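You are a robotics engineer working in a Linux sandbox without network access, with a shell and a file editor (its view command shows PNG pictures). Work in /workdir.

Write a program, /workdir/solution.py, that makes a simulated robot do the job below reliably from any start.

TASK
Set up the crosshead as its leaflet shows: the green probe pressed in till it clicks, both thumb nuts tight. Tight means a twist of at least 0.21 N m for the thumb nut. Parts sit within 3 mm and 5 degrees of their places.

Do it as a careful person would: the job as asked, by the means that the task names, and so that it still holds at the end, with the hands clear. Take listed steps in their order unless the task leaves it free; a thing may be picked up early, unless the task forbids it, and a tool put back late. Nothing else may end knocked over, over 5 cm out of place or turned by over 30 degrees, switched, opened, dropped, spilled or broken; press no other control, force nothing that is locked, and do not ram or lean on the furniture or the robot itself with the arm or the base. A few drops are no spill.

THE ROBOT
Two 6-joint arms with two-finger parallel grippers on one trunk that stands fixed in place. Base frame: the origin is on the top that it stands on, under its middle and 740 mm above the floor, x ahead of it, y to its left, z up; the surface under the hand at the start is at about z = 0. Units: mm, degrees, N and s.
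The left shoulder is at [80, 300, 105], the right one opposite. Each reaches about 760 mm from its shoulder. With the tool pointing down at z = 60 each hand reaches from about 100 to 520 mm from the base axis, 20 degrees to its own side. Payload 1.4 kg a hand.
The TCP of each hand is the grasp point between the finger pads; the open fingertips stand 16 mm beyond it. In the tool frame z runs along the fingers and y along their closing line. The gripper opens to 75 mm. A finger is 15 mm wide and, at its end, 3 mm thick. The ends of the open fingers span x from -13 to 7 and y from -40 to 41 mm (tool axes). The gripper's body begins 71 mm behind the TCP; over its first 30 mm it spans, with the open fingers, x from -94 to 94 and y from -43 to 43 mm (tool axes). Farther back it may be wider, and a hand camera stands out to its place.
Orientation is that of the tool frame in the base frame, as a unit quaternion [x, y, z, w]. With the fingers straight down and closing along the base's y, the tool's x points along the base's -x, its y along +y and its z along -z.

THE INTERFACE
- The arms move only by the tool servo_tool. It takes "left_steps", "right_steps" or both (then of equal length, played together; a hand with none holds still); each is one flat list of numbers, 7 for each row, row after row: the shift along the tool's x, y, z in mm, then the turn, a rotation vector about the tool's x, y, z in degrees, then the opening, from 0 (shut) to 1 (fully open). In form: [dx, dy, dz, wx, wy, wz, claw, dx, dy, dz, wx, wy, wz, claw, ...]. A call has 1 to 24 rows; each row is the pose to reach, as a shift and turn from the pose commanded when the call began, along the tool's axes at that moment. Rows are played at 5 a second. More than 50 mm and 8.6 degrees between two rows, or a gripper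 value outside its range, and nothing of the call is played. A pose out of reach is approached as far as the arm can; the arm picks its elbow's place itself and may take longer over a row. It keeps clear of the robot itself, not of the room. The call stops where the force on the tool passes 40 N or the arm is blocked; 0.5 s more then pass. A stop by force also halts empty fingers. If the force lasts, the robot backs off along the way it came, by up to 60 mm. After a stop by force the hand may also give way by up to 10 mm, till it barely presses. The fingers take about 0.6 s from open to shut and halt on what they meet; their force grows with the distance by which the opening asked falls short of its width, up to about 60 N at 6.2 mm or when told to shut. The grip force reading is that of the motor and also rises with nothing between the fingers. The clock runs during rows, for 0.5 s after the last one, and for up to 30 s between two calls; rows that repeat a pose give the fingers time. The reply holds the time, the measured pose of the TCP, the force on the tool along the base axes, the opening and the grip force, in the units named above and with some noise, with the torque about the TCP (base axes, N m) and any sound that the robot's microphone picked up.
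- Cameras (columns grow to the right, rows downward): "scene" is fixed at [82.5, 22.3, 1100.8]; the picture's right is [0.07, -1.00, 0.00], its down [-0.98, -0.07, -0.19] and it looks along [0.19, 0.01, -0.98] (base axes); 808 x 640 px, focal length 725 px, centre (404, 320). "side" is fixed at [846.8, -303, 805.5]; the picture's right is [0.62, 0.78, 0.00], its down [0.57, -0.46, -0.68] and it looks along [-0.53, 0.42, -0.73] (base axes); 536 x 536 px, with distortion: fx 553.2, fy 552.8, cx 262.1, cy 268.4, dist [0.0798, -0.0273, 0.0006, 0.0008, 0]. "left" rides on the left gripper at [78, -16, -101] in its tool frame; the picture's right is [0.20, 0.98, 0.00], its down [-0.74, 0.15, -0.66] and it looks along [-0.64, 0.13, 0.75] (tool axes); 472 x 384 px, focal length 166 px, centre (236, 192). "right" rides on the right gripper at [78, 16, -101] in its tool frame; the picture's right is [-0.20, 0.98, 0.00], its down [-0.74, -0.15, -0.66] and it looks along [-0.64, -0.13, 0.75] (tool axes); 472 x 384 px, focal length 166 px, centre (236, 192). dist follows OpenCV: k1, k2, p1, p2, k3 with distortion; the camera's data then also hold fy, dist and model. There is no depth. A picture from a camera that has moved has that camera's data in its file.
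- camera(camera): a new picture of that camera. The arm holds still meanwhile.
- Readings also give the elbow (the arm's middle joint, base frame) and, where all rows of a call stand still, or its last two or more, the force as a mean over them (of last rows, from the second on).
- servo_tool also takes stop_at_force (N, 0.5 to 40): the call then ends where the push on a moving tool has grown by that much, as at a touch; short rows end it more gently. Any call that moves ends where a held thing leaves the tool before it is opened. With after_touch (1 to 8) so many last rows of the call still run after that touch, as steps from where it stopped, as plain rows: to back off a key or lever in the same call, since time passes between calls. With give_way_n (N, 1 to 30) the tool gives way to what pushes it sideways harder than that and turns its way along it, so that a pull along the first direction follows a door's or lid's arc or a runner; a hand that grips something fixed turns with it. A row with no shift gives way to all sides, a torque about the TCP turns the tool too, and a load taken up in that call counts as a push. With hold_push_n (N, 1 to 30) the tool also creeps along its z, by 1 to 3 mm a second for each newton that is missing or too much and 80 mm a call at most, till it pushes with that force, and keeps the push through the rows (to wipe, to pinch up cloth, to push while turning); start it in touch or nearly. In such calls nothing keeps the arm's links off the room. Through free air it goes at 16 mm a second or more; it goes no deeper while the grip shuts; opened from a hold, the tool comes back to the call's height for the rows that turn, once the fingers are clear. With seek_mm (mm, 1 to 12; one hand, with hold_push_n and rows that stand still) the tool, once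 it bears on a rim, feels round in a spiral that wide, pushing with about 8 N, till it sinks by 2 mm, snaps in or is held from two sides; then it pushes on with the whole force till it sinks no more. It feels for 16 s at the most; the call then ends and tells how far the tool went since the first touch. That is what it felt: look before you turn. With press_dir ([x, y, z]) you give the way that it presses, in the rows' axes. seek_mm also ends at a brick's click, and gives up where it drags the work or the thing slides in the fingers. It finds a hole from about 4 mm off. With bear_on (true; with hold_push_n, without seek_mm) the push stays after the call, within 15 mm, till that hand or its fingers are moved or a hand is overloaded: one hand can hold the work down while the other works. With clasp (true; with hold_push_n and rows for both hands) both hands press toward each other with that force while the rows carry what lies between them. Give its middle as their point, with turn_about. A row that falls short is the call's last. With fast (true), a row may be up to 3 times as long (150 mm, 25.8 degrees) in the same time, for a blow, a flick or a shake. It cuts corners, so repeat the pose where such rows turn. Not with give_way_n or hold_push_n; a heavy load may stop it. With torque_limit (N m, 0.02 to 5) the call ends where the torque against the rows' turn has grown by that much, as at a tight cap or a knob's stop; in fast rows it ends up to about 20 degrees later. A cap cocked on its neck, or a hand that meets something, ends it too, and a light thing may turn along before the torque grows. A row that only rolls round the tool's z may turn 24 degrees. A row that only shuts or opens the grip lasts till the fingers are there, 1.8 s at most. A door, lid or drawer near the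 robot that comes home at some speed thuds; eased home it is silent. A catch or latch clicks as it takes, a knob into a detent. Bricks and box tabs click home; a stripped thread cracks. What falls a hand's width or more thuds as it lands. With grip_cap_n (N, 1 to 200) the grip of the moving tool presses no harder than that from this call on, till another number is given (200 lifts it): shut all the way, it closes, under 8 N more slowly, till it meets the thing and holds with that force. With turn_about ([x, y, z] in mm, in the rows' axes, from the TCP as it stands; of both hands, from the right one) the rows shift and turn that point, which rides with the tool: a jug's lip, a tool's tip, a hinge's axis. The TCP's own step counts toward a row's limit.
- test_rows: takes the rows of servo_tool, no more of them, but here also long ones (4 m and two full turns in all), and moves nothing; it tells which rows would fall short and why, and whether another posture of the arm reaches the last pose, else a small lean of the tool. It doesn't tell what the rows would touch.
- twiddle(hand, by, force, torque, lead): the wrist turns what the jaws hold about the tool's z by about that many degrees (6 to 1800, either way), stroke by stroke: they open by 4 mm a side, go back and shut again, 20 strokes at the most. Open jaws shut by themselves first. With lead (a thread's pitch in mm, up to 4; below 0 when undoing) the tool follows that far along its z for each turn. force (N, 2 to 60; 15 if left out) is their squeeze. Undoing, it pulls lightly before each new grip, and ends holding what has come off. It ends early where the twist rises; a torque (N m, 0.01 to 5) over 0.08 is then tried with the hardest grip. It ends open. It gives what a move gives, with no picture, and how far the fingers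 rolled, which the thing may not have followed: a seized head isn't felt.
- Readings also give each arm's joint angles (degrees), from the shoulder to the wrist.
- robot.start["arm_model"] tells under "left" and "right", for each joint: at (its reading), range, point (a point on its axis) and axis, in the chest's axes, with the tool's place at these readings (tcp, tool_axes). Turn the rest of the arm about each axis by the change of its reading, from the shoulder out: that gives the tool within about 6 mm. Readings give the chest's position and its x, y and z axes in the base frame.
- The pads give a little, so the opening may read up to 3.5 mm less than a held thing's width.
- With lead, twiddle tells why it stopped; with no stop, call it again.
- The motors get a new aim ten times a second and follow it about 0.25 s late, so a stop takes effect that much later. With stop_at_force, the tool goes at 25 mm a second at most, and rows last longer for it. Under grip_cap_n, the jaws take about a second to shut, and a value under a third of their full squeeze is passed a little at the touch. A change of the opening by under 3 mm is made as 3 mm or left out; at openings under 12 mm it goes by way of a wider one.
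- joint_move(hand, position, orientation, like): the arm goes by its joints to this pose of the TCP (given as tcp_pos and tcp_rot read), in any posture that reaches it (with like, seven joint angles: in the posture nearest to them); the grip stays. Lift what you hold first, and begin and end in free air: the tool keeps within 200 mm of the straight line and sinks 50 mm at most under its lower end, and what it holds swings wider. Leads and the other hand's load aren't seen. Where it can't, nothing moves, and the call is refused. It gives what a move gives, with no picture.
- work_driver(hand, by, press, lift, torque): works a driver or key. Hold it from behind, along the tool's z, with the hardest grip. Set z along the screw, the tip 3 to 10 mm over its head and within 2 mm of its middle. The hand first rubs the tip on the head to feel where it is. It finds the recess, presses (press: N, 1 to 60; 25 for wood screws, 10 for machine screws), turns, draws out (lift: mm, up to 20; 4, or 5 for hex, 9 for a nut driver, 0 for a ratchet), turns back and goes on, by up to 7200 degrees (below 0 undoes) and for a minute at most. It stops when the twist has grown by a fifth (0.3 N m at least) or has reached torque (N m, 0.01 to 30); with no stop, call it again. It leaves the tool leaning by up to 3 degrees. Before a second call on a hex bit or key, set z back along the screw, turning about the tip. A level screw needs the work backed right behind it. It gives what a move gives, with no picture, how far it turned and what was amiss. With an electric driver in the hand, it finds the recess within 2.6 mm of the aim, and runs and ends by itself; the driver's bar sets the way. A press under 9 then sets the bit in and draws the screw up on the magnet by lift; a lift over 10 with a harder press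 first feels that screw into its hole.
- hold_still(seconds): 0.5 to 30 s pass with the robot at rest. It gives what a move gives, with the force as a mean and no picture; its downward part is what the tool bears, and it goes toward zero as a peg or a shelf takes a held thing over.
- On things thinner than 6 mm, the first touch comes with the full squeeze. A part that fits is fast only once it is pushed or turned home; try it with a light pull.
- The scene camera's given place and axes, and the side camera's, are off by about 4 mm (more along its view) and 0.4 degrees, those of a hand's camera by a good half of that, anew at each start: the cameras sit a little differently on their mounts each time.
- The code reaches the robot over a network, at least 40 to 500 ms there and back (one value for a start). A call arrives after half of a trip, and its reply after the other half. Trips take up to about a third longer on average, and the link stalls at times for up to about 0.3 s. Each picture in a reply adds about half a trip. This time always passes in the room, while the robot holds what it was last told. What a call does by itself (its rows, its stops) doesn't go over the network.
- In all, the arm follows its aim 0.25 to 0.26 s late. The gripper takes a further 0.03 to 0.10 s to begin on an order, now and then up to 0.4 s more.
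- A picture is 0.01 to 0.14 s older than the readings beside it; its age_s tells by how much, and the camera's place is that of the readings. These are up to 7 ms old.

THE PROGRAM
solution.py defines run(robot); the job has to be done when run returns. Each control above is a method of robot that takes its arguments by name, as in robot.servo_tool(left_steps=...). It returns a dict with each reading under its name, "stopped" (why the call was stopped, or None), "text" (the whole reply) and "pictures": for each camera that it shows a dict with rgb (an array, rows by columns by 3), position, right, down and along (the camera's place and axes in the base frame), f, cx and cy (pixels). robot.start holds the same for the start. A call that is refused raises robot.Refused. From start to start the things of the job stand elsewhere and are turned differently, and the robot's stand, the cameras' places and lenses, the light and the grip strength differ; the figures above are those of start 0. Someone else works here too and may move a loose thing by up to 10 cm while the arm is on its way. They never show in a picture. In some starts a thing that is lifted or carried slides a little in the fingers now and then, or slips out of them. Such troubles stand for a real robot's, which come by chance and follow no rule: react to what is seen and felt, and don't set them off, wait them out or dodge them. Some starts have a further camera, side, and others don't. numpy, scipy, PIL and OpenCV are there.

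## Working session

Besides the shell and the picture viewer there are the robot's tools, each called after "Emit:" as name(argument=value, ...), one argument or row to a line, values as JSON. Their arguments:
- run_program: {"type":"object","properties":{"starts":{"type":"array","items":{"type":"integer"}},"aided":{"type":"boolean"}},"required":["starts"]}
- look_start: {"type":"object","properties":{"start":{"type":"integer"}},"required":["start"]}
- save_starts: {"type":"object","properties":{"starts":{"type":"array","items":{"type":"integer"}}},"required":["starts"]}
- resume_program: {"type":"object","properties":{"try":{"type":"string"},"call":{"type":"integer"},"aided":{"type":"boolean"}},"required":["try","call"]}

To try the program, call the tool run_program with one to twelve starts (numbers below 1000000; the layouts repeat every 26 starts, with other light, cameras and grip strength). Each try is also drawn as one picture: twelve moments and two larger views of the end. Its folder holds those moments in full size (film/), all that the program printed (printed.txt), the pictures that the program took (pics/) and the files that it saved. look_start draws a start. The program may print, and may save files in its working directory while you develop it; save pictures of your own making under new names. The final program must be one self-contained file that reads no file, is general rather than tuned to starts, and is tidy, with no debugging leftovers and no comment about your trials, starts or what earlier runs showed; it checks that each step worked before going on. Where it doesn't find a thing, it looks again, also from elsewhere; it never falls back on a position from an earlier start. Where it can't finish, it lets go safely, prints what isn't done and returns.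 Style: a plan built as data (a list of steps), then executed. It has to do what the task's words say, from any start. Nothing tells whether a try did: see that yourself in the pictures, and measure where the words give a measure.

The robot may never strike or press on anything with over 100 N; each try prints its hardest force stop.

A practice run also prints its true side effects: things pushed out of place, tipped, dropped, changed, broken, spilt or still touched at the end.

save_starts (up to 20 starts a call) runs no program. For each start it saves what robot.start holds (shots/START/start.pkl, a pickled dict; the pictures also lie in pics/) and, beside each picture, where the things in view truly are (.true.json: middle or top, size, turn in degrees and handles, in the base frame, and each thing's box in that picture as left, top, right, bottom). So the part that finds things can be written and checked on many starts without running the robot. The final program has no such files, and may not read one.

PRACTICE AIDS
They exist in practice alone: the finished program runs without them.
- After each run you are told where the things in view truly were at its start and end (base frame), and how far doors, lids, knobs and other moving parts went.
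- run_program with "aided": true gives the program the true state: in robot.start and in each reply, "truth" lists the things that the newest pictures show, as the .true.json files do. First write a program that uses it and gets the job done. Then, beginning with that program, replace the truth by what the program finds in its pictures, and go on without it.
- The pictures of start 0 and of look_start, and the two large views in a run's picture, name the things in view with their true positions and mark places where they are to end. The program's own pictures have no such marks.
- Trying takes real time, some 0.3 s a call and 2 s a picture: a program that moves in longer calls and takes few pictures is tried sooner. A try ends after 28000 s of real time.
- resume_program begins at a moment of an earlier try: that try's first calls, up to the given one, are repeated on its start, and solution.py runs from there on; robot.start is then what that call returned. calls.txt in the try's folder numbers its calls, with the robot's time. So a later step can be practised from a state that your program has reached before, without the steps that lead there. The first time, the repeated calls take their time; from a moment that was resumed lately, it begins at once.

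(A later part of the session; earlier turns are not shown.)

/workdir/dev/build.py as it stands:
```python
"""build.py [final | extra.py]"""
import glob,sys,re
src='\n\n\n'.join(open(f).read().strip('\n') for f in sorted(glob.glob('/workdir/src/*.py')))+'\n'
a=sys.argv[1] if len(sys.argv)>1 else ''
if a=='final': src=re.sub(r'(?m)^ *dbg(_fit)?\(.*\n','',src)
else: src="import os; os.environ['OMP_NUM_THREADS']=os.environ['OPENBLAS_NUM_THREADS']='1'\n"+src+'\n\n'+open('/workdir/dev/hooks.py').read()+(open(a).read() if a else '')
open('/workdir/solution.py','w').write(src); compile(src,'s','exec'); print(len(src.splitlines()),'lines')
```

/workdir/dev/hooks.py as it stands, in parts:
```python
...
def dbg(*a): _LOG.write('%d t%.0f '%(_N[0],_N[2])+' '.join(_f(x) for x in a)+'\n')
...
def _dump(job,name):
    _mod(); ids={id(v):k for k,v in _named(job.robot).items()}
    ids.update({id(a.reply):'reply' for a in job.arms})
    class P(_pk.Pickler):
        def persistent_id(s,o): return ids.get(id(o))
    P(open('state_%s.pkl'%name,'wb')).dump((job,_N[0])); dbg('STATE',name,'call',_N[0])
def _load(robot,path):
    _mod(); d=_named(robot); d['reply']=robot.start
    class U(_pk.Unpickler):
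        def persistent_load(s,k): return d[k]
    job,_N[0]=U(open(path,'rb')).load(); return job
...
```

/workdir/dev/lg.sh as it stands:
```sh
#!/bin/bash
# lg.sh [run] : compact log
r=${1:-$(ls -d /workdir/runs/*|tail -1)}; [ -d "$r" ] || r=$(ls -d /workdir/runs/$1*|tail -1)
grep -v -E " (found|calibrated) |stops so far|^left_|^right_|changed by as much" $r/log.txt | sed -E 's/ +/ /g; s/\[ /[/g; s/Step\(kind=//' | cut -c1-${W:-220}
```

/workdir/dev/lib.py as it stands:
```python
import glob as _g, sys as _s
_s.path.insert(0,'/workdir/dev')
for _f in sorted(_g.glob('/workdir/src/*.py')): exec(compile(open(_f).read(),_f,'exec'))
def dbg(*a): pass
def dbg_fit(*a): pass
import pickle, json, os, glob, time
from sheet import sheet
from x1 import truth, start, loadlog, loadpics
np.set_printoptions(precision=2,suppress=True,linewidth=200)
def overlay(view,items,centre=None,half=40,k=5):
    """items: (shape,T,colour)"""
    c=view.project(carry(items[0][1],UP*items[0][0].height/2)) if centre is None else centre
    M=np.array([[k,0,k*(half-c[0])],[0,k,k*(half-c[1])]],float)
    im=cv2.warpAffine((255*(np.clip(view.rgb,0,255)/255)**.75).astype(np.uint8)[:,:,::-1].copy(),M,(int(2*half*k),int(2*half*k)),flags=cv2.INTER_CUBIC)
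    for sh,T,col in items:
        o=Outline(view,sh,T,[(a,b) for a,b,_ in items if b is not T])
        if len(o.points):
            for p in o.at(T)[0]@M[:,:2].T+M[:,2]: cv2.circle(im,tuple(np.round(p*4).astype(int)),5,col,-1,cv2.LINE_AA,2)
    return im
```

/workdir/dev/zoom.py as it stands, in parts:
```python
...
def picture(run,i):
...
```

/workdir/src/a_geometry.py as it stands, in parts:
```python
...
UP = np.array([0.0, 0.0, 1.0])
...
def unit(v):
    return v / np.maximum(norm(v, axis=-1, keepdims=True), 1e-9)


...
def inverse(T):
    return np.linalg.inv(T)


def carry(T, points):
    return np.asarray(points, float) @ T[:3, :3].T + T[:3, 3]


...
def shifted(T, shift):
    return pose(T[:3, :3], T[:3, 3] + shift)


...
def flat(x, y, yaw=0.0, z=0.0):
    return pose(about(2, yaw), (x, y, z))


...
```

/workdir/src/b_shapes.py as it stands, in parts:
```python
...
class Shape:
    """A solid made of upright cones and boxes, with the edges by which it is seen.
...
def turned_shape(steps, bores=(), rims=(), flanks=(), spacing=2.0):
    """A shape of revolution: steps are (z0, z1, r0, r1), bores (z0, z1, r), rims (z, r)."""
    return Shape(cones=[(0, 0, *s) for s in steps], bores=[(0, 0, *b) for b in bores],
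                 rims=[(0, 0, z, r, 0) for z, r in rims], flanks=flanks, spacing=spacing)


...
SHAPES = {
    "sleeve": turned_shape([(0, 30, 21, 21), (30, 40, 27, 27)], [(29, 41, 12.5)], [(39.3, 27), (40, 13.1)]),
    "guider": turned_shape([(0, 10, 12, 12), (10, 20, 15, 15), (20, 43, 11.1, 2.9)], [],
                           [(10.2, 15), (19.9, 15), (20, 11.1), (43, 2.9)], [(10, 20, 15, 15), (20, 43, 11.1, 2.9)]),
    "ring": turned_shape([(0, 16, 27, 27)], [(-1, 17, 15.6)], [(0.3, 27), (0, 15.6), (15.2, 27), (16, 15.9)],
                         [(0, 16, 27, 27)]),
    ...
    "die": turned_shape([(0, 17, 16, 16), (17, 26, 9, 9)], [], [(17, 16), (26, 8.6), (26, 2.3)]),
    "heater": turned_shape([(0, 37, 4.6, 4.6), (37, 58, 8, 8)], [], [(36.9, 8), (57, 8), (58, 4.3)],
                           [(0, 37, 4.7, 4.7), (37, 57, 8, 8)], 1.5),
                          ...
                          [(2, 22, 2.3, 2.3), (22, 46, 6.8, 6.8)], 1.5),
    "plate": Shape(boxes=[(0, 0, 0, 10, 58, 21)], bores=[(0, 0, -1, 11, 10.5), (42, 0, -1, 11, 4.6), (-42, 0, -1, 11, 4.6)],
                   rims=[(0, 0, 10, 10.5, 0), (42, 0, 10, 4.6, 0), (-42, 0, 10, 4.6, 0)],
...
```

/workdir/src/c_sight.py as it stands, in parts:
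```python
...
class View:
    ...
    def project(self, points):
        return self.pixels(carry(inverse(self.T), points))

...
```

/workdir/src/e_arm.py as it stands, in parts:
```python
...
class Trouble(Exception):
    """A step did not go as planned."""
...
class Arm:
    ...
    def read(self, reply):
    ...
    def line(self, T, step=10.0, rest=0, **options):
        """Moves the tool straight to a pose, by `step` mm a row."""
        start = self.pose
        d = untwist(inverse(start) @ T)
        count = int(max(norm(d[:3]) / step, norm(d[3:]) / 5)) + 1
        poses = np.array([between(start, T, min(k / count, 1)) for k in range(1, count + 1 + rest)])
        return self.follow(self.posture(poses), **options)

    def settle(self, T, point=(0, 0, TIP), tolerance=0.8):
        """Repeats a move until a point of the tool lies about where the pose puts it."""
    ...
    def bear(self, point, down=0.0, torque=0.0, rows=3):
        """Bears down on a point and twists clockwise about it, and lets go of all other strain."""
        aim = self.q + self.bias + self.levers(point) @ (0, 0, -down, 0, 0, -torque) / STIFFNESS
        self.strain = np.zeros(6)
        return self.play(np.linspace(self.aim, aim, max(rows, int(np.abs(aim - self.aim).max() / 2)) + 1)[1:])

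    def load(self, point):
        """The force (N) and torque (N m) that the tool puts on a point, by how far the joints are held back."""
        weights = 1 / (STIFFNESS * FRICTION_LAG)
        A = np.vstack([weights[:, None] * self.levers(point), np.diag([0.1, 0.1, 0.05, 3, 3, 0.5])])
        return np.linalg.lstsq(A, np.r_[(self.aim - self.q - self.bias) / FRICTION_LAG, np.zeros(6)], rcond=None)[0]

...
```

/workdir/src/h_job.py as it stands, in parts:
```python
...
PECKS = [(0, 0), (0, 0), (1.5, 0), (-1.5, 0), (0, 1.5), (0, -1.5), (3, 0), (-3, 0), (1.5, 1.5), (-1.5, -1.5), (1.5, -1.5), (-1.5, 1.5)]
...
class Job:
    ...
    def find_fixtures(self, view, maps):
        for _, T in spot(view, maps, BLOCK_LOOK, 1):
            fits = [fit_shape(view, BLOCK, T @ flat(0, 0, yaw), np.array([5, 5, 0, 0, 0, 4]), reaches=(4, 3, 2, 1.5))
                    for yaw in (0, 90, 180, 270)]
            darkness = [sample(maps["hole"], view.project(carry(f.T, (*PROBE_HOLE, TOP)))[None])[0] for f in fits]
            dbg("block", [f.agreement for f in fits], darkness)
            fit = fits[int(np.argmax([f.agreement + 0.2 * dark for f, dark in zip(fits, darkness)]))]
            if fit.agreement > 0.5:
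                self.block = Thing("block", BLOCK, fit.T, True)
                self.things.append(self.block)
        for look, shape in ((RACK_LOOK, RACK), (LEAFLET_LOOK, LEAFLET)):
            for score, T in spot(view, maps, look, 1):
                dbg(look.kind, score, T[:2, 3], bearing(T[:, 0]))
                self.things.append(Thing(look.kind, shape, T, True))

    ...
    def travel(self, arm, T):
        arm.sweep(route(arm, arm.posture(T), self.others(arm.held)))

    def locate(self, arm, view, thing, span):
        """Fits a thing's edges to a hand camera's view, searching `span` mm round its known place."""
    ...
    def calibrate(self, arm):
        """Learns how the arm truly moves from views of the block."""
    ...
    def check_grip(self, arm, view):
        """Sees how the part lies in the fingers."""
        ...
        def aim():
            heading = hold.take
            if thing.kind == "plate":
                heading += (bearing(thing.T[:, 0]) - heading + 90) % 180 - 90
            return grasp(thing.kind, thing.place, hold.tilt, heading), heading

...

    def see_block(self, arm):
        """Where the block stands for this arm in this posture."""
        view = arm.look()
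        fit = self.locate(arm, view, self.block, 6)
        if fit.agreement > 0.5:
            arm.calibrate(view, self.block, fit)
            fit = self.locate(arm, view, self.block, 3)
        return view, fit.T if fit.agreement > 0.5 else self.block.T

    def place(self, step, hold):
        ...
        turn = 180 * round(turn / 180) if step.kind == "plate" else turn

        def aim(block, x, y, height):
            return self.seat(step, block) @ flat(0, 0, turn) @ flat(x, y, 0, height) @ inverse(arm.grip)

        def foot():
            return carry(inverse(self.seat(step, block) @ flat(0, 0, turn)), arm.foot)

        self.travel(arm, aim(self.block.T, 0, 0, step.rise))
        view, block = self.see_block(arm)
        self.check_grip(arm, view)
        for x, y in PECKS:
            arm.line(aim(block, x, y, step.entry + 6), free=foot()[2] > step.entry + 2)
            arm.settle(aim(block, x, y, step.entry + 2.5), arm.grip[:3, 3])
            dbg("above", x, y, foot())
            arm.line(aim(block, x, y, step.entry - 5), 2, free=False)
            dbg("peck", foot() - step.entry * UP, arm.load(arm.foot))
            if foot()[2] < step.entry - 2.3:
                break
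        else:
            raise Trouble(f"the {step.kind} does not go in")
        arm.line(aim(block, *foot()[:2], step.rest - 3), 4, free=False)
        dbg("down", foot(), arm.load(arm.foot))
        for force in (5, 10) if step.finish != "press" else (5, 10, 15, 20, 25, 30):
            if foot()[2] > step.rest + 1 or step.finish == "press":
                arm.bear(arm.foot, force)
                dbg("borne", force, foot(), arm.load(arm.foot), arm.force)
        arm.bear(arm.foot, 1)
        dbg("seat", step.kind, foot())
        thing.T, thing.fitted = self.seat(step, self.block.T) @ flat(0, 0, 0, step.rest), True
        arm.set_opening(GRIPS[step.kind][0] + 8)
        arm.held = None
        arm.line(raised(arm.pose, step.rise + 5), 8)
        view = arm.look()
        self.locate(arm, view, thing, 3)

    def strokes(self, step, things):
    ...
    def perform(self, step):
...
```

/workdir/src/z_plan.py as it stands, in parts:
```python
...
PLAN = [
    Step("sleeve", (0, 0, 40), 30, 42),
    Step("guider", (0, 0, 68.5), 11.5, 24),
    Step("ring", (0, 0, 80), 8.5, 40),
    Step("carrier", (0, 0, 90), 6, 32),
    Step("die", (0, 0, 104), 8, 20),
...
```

View /workdir/start0/pics/000_scene.png

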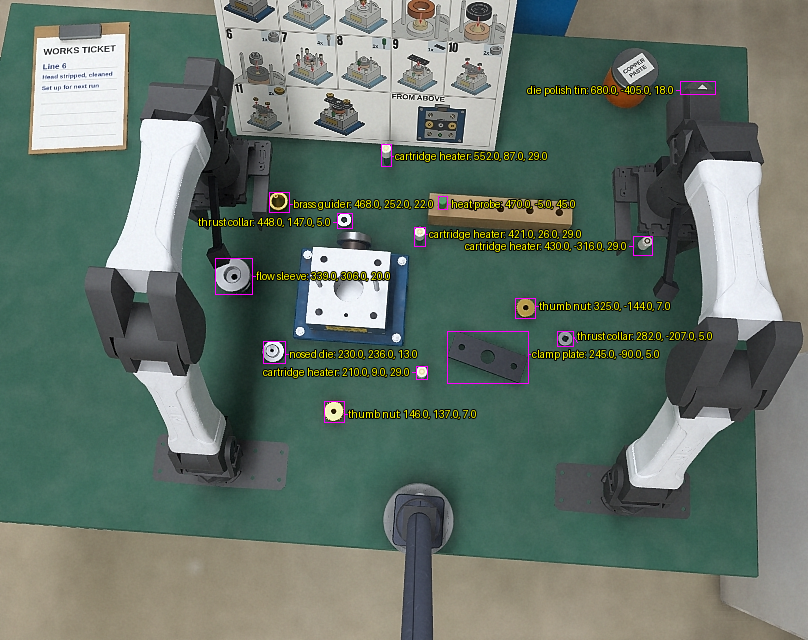

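```bash
cd /workdir/dev; timeout 500 python fit2.py probe; cat ../shots/0/pics/000_scene.true.json | python -c "
import json,sys
d=json.load(sys.stdin)
for t in (d if isinstance(d,list) else d.get('things',d)): print(t)" | cut -c1-260
```

```text
3
[ 1.18  2.34 22.02  6.8  45.77  6.82  7.01] [0.61 0.24 0.27 0.28 0.28 0.22 0.09] 0.8646234442124642
[ 1.17  2.37 22.03  6.81 45.76  6.83  7.02] [0.61 0.25 0.27 0.26 0.28 0.23 0.09] 0.850822753967234
[ 1.17  2.39 22.03  6.8  45.76  6.83  7.02] [0.59 0.26 0.27 0.27 0.28 0.23 0.09] 0.8536952255137532
[ 1.13  2.39 22.04  6.81 45.75  6.83  7.02] [0.64 0.28 0.27 0.26 0.28 0.23 0.09] 0.8621926311668248
[ 1.1   2.39 22.05  6.81 45.75  6.83  7.02] [0.64 0.26 0.27 0.27 0.28 0.23 0.09] 0.8489868198884872
[ 1.13  2.39 22.05  6.81 45.74  6.84  7.02] [0.57 0.27 0.27 0.26 0.28 0.23 0.09] 0.86427793393523
017 82 loca elev 38 [-0.56  0.24 -0.3 ] [481.45 -13.73  15.87]
017 83 loca elev 36 [ 0.8  -0.18 -0.63] [479.7   -9.62  21.16]
017 87 grip elev 26 [-0.67  0.34  0.16] 
{'name': 'flow sleeve', 'centre': [339.0, 306.0, 20.0], 'size': [54.0, 54.0, 40.0], 'yaw': -126.0, 'tilt': 0, 'foot_top_z': [0.0, 40.0], 'box': [215, 258, 252, 294]}
{'name': 'brass guider', 'centre': [468.0, 252.0, 22.0], 'size': [30.0, 30.0, 43.0], 'yaw': -176.0, 'tilt': 0, 'foot_top_z': [0.0, 43.0], 'box': [269, 192, 289, 212]}
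{'name': 'melt ring', 'centre': [242.0, 438.0, 8.0], 'size': [54.0, 54.0, 16.0], 'yaw': 2.0, 'tilt': 0, 'foot_top_z': [0.0, 16.0]}
{'name': 'die carrier', 'centre': [524.0, 328.0, 11.0], 'size': [54.0, 54.0, 22.0], 'yaw': 9.0, 'tilt': 0, 'foot_top_z': [0.0, 22.0]}
{'name': 'nosed die', 'centre': [230.0, 236.0, 13.0], 'size': [32.0, 32.0, 26.0], 'yaw': -85.0, 'tilt': 0, 'foot_top_z': [0.0, 26.0], 'box': [263, 341, 285, 363]}
{'name': 'clamp plate', 'centre': [245.0, -90.0, 5.0], 'size': [116.0, 42.0, 10.0], 'yaw': -106.0, 'tilt': 0, 'foot_top_z': [0.0, 10.0], 'box': [447, 331, 528, 383]}
{'name': 'thrust collar', 'centre': [448.0, 147.0, 5.0], 'size': [22.0, 22.0, 9.0], 'yaw': 154.0, 'tilt': 0, 'foot_top_z': [0.0, 9.0], 'box': [337, 213, 352, 228]}
{'name': 'thrust collar', 'centre': [282.0, -207.0, 5.0], 'size': [22.0, 22.0, 9.0], 'yaw': 37.0, 'tilt': 0, 'foot_top_z': [0.0, 9.0], 'box': [557, 331, 573, 346]}
{'name': 'cartridge heater', 'centre': [552.0, 87.0, 29.0], 'size': [16.0, 16.0, 58.0], 'yaw': -161.0, 'tilt': 0, 'foot_top_z': [0.0, 58.0], 'box': [381, 144, 391, 166]}
{'name': 'cartridge heater', 'centre': [210.0, 9.0, 29.0], 'size': [16.0, 16.0, 58.0], 'yaw': -168.0, 'tilt': 0, 'foot_top_z': [0.0, 58.0], 'box': [416, 366, 427, 379]}
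{'name': 'cartridge heater', 'centre': [421.0, 26.0, 29.0], 'size': [16.0, 16.0, 58.0], 'yaw': 98.0, 'tilt': 0, 'foot_top_z': [0.0, 58.0], 'box': [414, 227, 425, 246]}
{'name': 'cartridge heater', 'centre': [430.0, -316.0, 29.0], 'size': [16.0, 16.0, 58.0], 'yaw': 170.0, 'tilt': 0, 'foot_top_z': [0.0, 58.0], 'box': [633, 236, 652, 255]}
{'name': 'thumb nut', 'centre': [325.0, -144.0, 7.0], 'size': [30.0, 30.0, 14.0], 'yaw': 171.0, 'tilt': 0, 'foot_top_z': [0.0, 14.0], 'box': [515, 298, 535, 318]}
{'name': 'thumb nut', 'centre': [146.0, 137.0, 7.0], 'size': [30.0, 30.0, 14.0], 'yaw': -137.0, 'tilt': 0, 'foot_top_z': [0.0, 14.0], 'box': [324, 401, 344, 422]}
{'name': 'heat probe', 'centre': [470.0, -5.0, 45.0], 'size': [14.0, 14.0, 46.0], 'yaw': -90.0, 'tilt': 0, 'foot_top_z': [22.0, 68.0], 'box': [438, 196, 447, 209]}
{'name': 'die polish tin', 'centre': [680.0, -405.0, 18.0], 'size': [59.0, 59.0, 35.0], 'yaw': -42.0, 'tilt': 0, 'foot_top_z': [0.0, 35.0], 'box': [680, 81, 715, 94]}
```

```bash
cd /workdir; python - <<'E'
import re
p='src/b_shapes.py'; s=open(p).read()
a=s.index('    "heater": turned_shape'); b=s.index('    "plate": Shape(')
s=s[:a]+'''    "heater": turned_shape([(0, 37, 4.8, 4.8), (37, 58, 8, 8)], [], [(0, 4.7), (37.2, 8), (56.9, 8.1), (58, 4.5)],
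                           [(1, 37, 4.85, 4.85), (38, 57, 8, 8)], 1.5),
    "probe": turned_shape([(0, 2, 1.1, 2.4), (2, 22, 2.4, 2.4), (22, 46, 6.8, 6.8)], [], [(22, 6.8), (45.7, 6.8)],
                          [(2, 22, 2.4, 2.4), (22.5, 45.5, 7, 7)], 1.5),
'''+s[b:]
open(p,'w').write(s)
p='src/h_job.py'; s=open(p).read()
a=s.index('        self.travel(arm, aim(self.block.T, 0, 0, step.rise))'); b=s.index('        arm.line(aim(block, *foot()[:2], step.rest - 3)')
s=s[:a]+'''        self.travel(arm, aim(self.block.T, 0, 0, step.rise))
        view, block = self.see_block(arm)
        self.check_grip(arm, view)
        arm.line(aim(block, 0, 0, step.entry + 4), 4)
        view, block = self.see_block(arm, learn=False)
        for x, y in PECKS:
            if foot()[2] < step.entry + 2:
                arm.line(aim(block, *foot()[:2], step.entry + 5), free=False)
                arm.line(aim(block, x, y, step.entry + 5))
            arm.settle(aim(block, x, y, step.entry + 2.5), arm.grip[:3, 3])
            dbg("above", x, y, foot())
            arm.line(aim(block, x, y, step.entry - 5), 2, free=False)
            dbg("peck", foot() - step.entry * UP, arm.load(arm.foot))
            if foot()[2] > step.entry - 3:
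                arm.bear(arm.foot, 4)
                dbg("leant", foot() - step.entry * UP, arm.load(arm.foot))
            if foot()[2] < step.entry - 3:
                break
            view, block = self.see_block(arm, learn=False)
            self.check_grip(arm, view)
            ray = unit(arm.foot - view.T[:3, 3])
            dbg("touching", foot() - step.entry * UP)
            slide = np.clip((step.entry - foot()[2]) / ray[2], -5, 5)
            arm.grip = inverse(arm.pose) @ shifted(arm.pose @ arm.grip, slide * ray)
            dbg("slid", foot() - step.entry * UP)
        else:
            raise Trouble(f"the {step.kind} does not go in")
'''+s[b:]
s=s.replace('''    def see_block(self, arm):''','''    def see_block(self, arm, learn=True):''').replace('''        if fit.agreement > 0.5:
            arm.calibrate(view, self.block, fit)
            fit = self.locate(arm, view, self.block, 3)''','''        if fit.agreement > 0.5 and learn:
            arm.calibrate(view, self.block, fit)
            fit = self.locate(arm, view, self.block, 3)''')
s=re.sub(r'PECKS = .*\n','PECKS = [(0, 0), (0, 0), (1.8, 0), (-1.8, 0), (0, 1.4), (0, -1.4), (3.6, 0), (-3.6, 0),\n         (1.8, 1.4), (-1.8, -1.4), (1.8, -1.4), (-1.8, 1.4)]\n',s)
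open(p,'w').write(s)
E
cat > dev/e3.py <<'E'
def devrun(robot):
    job=_load(robot,'/workdir/runs/020_start0/state_8.pkl')
    for step in PLAN[8:]: job.perform(step)
    _dump(job,'end')
E
python dev/build.py dev/e3.py
```

```text
1483 lines
```

Emit:
resume_program(
  try="020_start0",
  call=216,
)

```text
start 0: the program ran to its end; ended at 428 s after 146 calls; force stops 0; side effects: xh probe is still touched; picture: runs/022_start0/film.png
truly, at the start (base frame, mm): flow sleeve middle [339.0, 306.0, 20.0], turned -126.0 degrees; brass guider middle [468.0, 252.0, 22.0], turned -176.0 degrees; melt ring middle [242.0, 438.0, 8.0], turned 2.0 degrees; die carrier middle [524.0, 328.0, 11.0], turned 9.0 degrees; nosed die middle [230.0, 236.0, 13.0], turned -85.0 degrees; clamp plate middle [245.0, -90.0, 5.0], turned -106.0 degrees; thrust collar middle [448.0, 147.0, 5.0], turned 154.0 degrees; thrust collar middle [282.0, -207.0, 5.0], turned 37.0 degrees; cartridge heater middle [552.0, 87.0, 29.0], turned -161.0 degrees; cartridge heater middle [210.0, 9.0, 29.0], turned -168.0 degrees; cartridge heater middle [421.0, 26.0, 29.0], turned 98.0 degrees; cartridge heater middle [430.0, -316.0, 29.0], turned 170.0 degrees; thumb nut middle [325.0, -144.0, 7.0], turned 171.0 degrees; thumb nut middle [146.0, 137.0, 7.0], turned -137.0 degrees; heat probe middle [470.0, -5.0, 45.0], turned -90.0 degrees; die polish tin middle [680.0, -405.0, 18.0], turned -42.0 degrees
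truly, at the end (base frame, mm): flow sleeve middle [325.0, 125.0, 60.0], turned 155.0 degrees; melt ring middle [324.0, 125.0, 88.0], turned -108.0 degrees; die carrier middle [324.0, 125.0, 101.0], turned -51.0 degrees; nosed die middle [324.0, 125.0, 117.0], turned -165.0 degrees; clamp plate middle [245.0, -90.0, 5.0], turned -106.0 degrees; thrust collar middle [448.0, 147.0, 5.0], turned 154.0 degrees; thrust collar middle [282.0, -207.0, 5.0], turned 37.0 degrees; cartridge heater middle [285.0, 165.0, 61.0], turned -149.0 degrees; cartridge heater middle [365.0, 165.0, 61.0], turned -88.0 degrees; cartridge heater middle [365.0, 85.0, 61.0], turned 88.0 degrees; cartridge heater middle [285.0, 85.0, 61.0], turned -180.0 degrees; thumb nut middle [325.0, -144.0, 7.0], turned 171.0 degrees; thumb nut middle [146.0, 137.0, 7.0], turned -137.0 degrees; heat probe middle [274.0, 125.0, 93.0], turned -72.0 degrees; crosshead leaflet middle [679.0, 125.0, 133.0], turned -90.0 degrees
                                       ~~~~~~~~^^^^^^^^^^
  File "solution.py", line 1375, in perform
    return self.attempt(step)
           ~~~~~~~~~~~~^^^^^^
  File "solution.py", line 1390, in attempt
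    self.place(step, hold)
    ~~~~~~~~~~^^^^^^^^^^^^
  File "solution.py", line 1287, in place
    raise Trouble(f"the {step.kind} does not go in")
<run_path>.Trouble: the probe does not go in
```

```bash
cd /workdir; W=170 dev/lg.sh | grep -v -E "locate|sighted|anchor|swept" | head -90
```

```text
216 t0 STATE 8 call 216
216 t0 hold 'heater', seat=(-40, -40, 32.5), entry=37.5, rise=49, finish='', rest=0.0) right 4.93 30.00 0.00 10.00
240 t304 at grasp [-0.66 -0.13 -0.52 -0.03 -0.15 0.03] [0.1 0.6 0.4]
241 t305 shut 14.70 60.00 [-0.93 0.28 -0.37 -0.09 -0.23 0.02] [0.74 -0.08 0.53]
243 t306 #9 grip heater agree 0.89 n 105 [0.69 -0.47 0.56 -0.1 0.23 0. ]
245 t311 #12 grip heater agree 0.62 n 104 [0.37 -0.13 0.02 0.02 -0.07 -0. ]
250 t315 above 0 0 [-0.28 -0.36 40.57]
251 t316 peck [1. 0.8 -0.12] [-0.13 -0.05 -2.56 0.16 -0.27 0.05]
252 t318 leant [0.88 0.49 -0.3 ] [-0.08 0.7 -3.57 -0.24 0.05 -0.12]
253 t318 #15 grip heater agree 0.70 n 103 [-0.11 0.04 -0.02 0.05 0.02 0. ]
253 t318 touching [0.63 1.28 -0.12]
253 t318 slid [0.49 1.3 0. ]
256 t320 above 0 0 [0.04 -0.65 39.71]
257 t322 peck [2.05 0.77 -0.67] [-0.7 -0.25 -1.52 0.17 -0.28 0.01]
258 t323 leant [1.73 -0.53 -8.11] [-0.6 -0.12 -1.31 -0.11 0.09 -0.08]
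259 t325 down [2.62 -0.69 0.45] [0.09 -0.67 -2.21 0.37 -0.19 0.16]
260 t326 seat heater [2.36 -1.04 0.22]
263 t329 STATE 9 call 263
263 t329 hold 'probe', seat=(-42, 0, 48), entry=22, rise=33, finish='press', rest=0.0) left 5.81 40.00 340.00 0.00
276 t354 at grasp [-0.14 0.35 -0.8 0.01 0.1 0.02] [-3.6 0.9 2.1]
277 t355 shut 12.80 60.30 [-0.35 0.37 -0.9 0.18 0.12 -0.06] [-0.6 0.25 0.2 ]
279 t357 #19 grip probe agree 0.84 n 60 [1.52 0.73 0.88 0.13 0.08 -0. ]
281 t360 #22 grip probe agree 0.74 n 78 [-0.27 0.34 0.24 -0.03 -0.03 0. ]
284 t363 above 0 0 [-0.6 -0.46 24.35]
285 t364 peck [0.3 -1.18 -0.41] [1.26 1. -3.96 -0.36 -0.35 -0.28]
286 t366 leant [-0.26 -0.67 -1.04] [-0.34 -1.08 -3.46 0.27 0.02 0.18]
287 t366 #25 grip probe agree 0.90 n 78 [0.09 0.25 0.12 -0. -0.06 0. ]
287 t366 touching [1.02 0.2 -0.12]
287 t366 slid [0.76 0.17 0. ]
290 t368 above 0 0 [-0.33 0.09 23.68]
291 t370 peck [1.88 -1.51 0.52] [0.91 -0.11 -4.91 -0.16 -0.39 -0.06]
292 t371 leant [1.49 -1.08 -0.04] [-0.94 -0.6 -4.06 0.13 -0.26 0.08]
293 t371 #27 grip probe agree 0.81 n 82 [-0.14 -0.05 -0.07 -0.07 -0.09 0. ]
293 t371 touching [1.32 -1.2 -0.05]
293 t371 slid [1.22 -1.21 0. ]
296 t373 above 1.80 0 [1.16 -0.24 23.91]
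297 t375 peck [2.35 0.28 0.39] [1.61 1.22 -6.34 -0.55 -0.57 -0.33]
298 t376 leant [1.32 -0.04 0.16] [0.41 0.13 -4.12 -0.02 0.05 0.01]
299 t376 #29 grip probe agree 0.86 n 57 [0.08 0.24 0.01 0.08 -0.06 0. ]
299 t376 touching [2.02 1.26 -0.06]
299 t376 slid [1.89 1.24 0. ]
305 t381 above -1.80 0 [-1.53 -0.51 24.55]
306 t382 peck [-0.11 -1.43 0.59] [1.03 -0.59 -4.39 -0.02 -0.27 0.01]
307 t383 leant [-0.89 -1.55 0.02] [-0.72 0.14 -4.34 -0.05 -0.28 0. ]
308 t383 #31 grip probe agree 0.80 n 67 [0.15 -0.06 -0.05 0.03 -0.08 0. ]
308 t383 touching [-1.15 -2.75 -0.05]
308 t383 slid [-1.24 -2.76 0. ]
313 t387 above 0 1.40 [-0.46 1.22 23.68]
314 t388 peck [2.82 -1. 0.78] [0.37 -0.41 -3.66 -0.02 -0.3 0.04]
315 t390 leant [1.84 -1.33 0.29] [0.67 0.17 -3.79 -0.01 0.14 -0.04]
316 t390 #33 grip probe agree 0.87 n 59 [0.15 -0. -0.07 0.02 -0.07 0. ]
316 t390 touching [2.23 -0.22 0.01]
316 t390 slid [2.25 -0.21 -0. ]
319 t392 above 0 -1.40 [-0.11 -1.04 24.83]
320 t394 peck [1.18 -2.59 0.06] [1.55 0.11 -4.43 -0.19 -0.21 -0.16]
321 t395 leant [0.12 -2.93 -0.33] [-0.22 -0.4 -4.1 0.11 -0.1 0.08]
322 t395 #35 grip probe agree 0.82 n 83 [0.15 -0.09 -0.02 0.01 -0.05 0. ]
322 t395 touching [0.25 -3.78 -0.08]
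322 t395 slid [0.1 -3.8 0. ]
325 t397 above 3.60 0 [4.01 0.41 24.59]
326 t399 peck [5.11 -1.96 0.22] [1.5 0.74 -4.38 -0.31 -0.23 -0.19]
327 t400 leant [3.98 -2.51 -0.11] [0.52 0.68 -4.27 -0.16 0.02 -0.08]
328 t400 #37 grip probe agree 0.94 n 56 [0.28 -0.43 -0.08 -0.09 -0.08 -0. ]
328 t400 touching [4.97 -2.02 -0.23]
328 t400 slid [4.5 -2.07 0.01]
333 t404 above -3.60 0 [-4.19 0.48 24.18]
334 t405 peck [-1.19 -2.19 0.72] [0.86 0.35 -4.55 -0.24 -0.36 -0.13]
335 t406 leant [-1.8 -2.16 0.4 ] [-0.04 -0.51 -3.79 0.13 0.02 0.1 ]
336 t406 #39 grip probe agree 0.92 n 56 [0.11 -0.1 -0.12 0.01 -0.05 -0. ]
336 t406 touching [-2.98 -3.43 0.05]
336 t406 slid [-2.88 -3.42 -0. ]
339 t409 above 1.80 1.40 [1.45 2.19 24.01]
340 t410 peck [3.91 -0.63 0.17] [1.11 -0.06 -3.47 -0.09 -0.12 -0.03]
341 t412 leant [2.83 -1.08 -0.38] [-0.13 0.6 -4.33 -0.15 -0.14 -0.04]
342 t412 #41 grip probe agree 0.84 n 58 [-0.15 0.2 0.01 -0.01 -0.05 0. ]
342 t412 touching [3.48 -0.13 -0.16]
342 t412 slid [3.14 -0.16 0. ]
346 t415 above -1.80 -1.40 [-1.78 -0.44 23.92]
347 t416 peck [-0.38 -2.78 0.63] [0.58 0.58 -4.81 -0.33 -0.52 -0.17]
348 t417 leant [-1.38 -2.81 -0.06] [0.45 0.29 -3.77 -0.05 0.1 -0.02]
349 t417 #43 grip probe agree 0.85 n 58 [0.42 -0.23 -0.11 -0.05 -0.06 -0. ]
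349 t417 touching [-0.82 -3.43 -0.04]
349 t417 slid [-0.9 -3.44 0. ]
352 t420 above 1.80 -1.40 [2.27 -1.89 24.19]
353 t421 peck [3.92 -2.96 0.65] [0.18 -0.4 -3.99 -0.04 -0.44 0.03]
354 t422 leant [2.97 -2.71 -0.14] [0.37 -0.67 -3.27 0.2 0.2 0.13]
355 t422 #45 grip probe agree 0.87 n 58 [0.26 -0.16 -0.04 -0.05 -0.06 -0. ]
355 t422 touching [2.92 -3.33 -0.13]
355 t422 slid [2.66 -3.35 0. ]
359 t426 above -1.80 1.40 [-2.74 1.6 23.83]
```

```bash
cd /workdir; W=170 dev/lg.sh | grep -v -E "sighted|anchor|swept" | sed -n '/^359/,+8p'; W=170 dev/lg.sh | grep -E "^(27[0-9]|28[0-9]) .*(locate|sighted)"; cd dev; python zoom.py 022 25,29,47 32 probe 15
```

```text
359 t426 above -1.80 1.40 [-2.74 1.6 23.83]
360 t427 peck [-0.44 -0.68 0.58] [1.79 -0.49 -4.53 -0.02 -0.13 0.01]
361 t428 leant [-0.93 -0.56 0.04] [-0.41 -0.63 -3.72 0.16 -0.06 0.11]
362 t428 #46 locate block agree 0.90 n 114 [1.49 0.77 -0.33 0.06 -0.57 0.29]
362 t428 #47 grip probe agree 0.84 n 56 [-0.39 0.67 -0.03 0.11 -0.01 -0. ]
362 t428 touching [-1.41 0.59 0.08]
362 t428 slid [-1.24 0.61 -0. ]
362 t428 TROUBLE the probe does not go in
362 t428 Traceback (most recent call last):
271 t349 #18 locate probe agree 0.97 n 83 [6.25 -0.71 -0.25 -0.1 0.14 0. ]
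271 t349 sighted probe [477.63 -10.09 21.7 ] [477.55 -10. 22. ] 0.70
281 t360 #20 locate block agree 0.93 n 127 [3.08 1.09 1.21 -0.14 -0.93 0.29]
281 t360 #21 locate block agree 0.94 n 126 [2.57 1.02 0.66 -0.14 -0.35 0.26]
283 t362 #23 locate block agree 0.90 n 121 [2.9 1.44 0.73 -0.11 -0.76 0.2 ]
287 t366 #24 locate block agree 0.94 n 115 [1.52 1.05 -0.22 0.07 -0.58 0.22]
```

View /workdir/tmp/a.png

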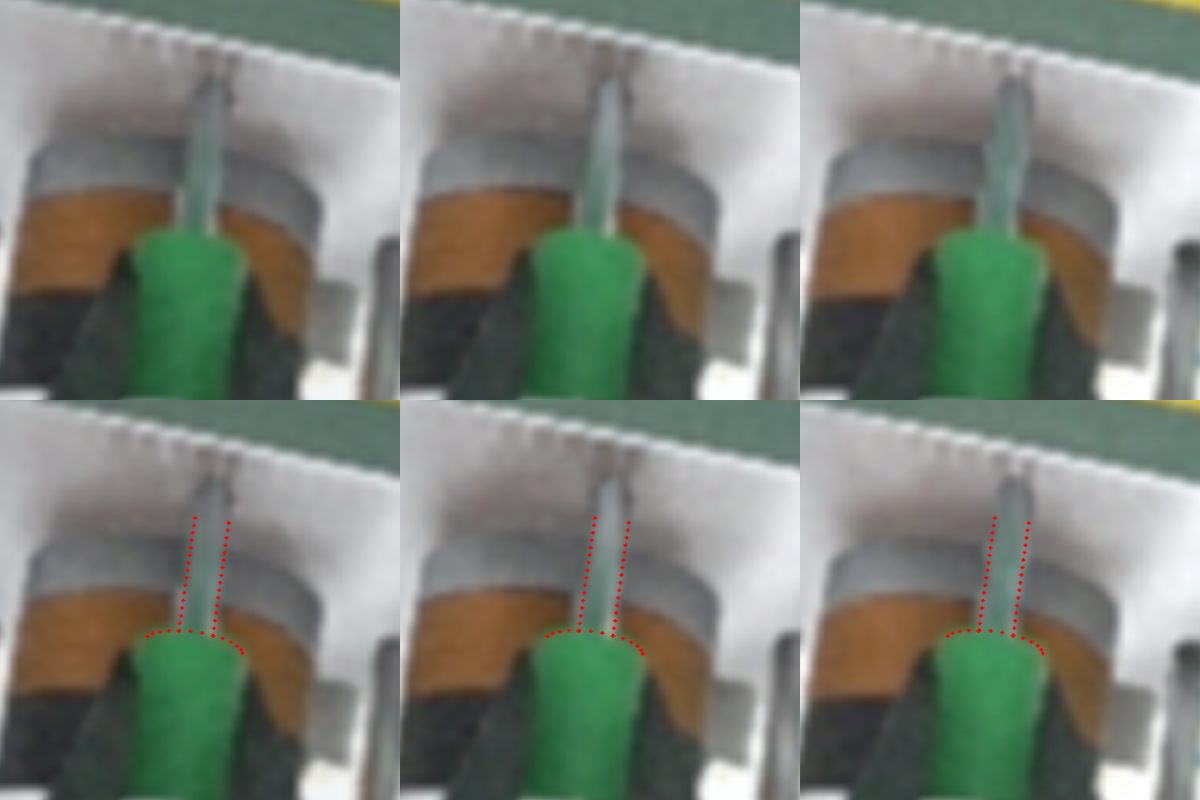

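```bash
cd /workdir/dev; cat > t14.py <<'E'
from zoom import *
f,v=picture('022',46); B=f['T']; print(B[:3,3], 'cam in block',carry(inverse(B),v.T[:3,3]))
g,_=picture('022',47); print(carry(inverse(B),g['T'][:3,3]), inverse(B)[:3,:3]@g['T'][:3,2])
v.hiders=[]
P=B@flat(-51,0,0,70); c=v.project(carry(P,UP*20))
a=overlay(v,[(SHAPES['probe'],P,(0,0,255))],c,45,5)
for z in (0,22,46):
    p=(v.project(carry(P,UP*z))-c+45)*5; cv2.drawMarker(a,tuple(p.astype(int)),(255,0,0),0,8)
p=(v.project(carry(B,(-42,0,70)))-c+45)*5; cv2.drawMarker(a,tuple(p.astype(int)),(0,255,255),1,8)
ims=[a]
for i in (17,18):
    f,v=picture('022',i); c=v.project(carry(f['T'],UP*30)); print(f['tag'],f['T'][:3,3],v.T[:3,3])
    ims.append(overlay(v,[(SHAPES['probe'],f['T'],(0,0,255))],c,30,7.5))
cv2.imwrite('/workdir/tmp/a.png',np.hstack(ims))
E
python t14.py; grep -E "#1[678] " ../runs/022*/log.txt; grep sighted ../runs/022*/log.txt; python - <<'E'
import pickle
E
```

```text
[325.76 122.3   -0.33] cam in block [-179.31  -12.75  137.56]
[-43.41   0.6   70.08] [-0.01  0.01  1.  ]
locate probe [483.38 -14.66  15.48] [280.79  74.18 184.64]
locate probe [477.73  -9.94  21.75] [339.04  21.   124.7 ]
263 t329 #16 locate heater agree 0.75 n 97 [-1.1  -1.25  0.42 -0.06 -0.15 -0.01]
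268 t346 #17 locate probe agree 0.93 n 83 [21.73 -8.21 -6.52 -0.16 -0.02  0.  ]
271 t349 #18 locate probe agree 0.97 n 83 [ 6.25 -0.71 -0.25 -0.1   0.14  0.  ]
233 t297 sighted heater [ 429.73 -322.49    3.61] [ 432.89 -324.12    0.  ] 0.78
236 t300 sighted heater [ 429.84 -323.45    1.67] [ 431.71 -323.26    0.  ] 0.83
268 t346 sighted probe [483.36 -14.67  15.47] [471.48  -9.23  22.  ] 0.64
271 t349 sighted probe [477.63 -10.09  21.7 ] [477.55 -10.    22.  ] 0.70
```

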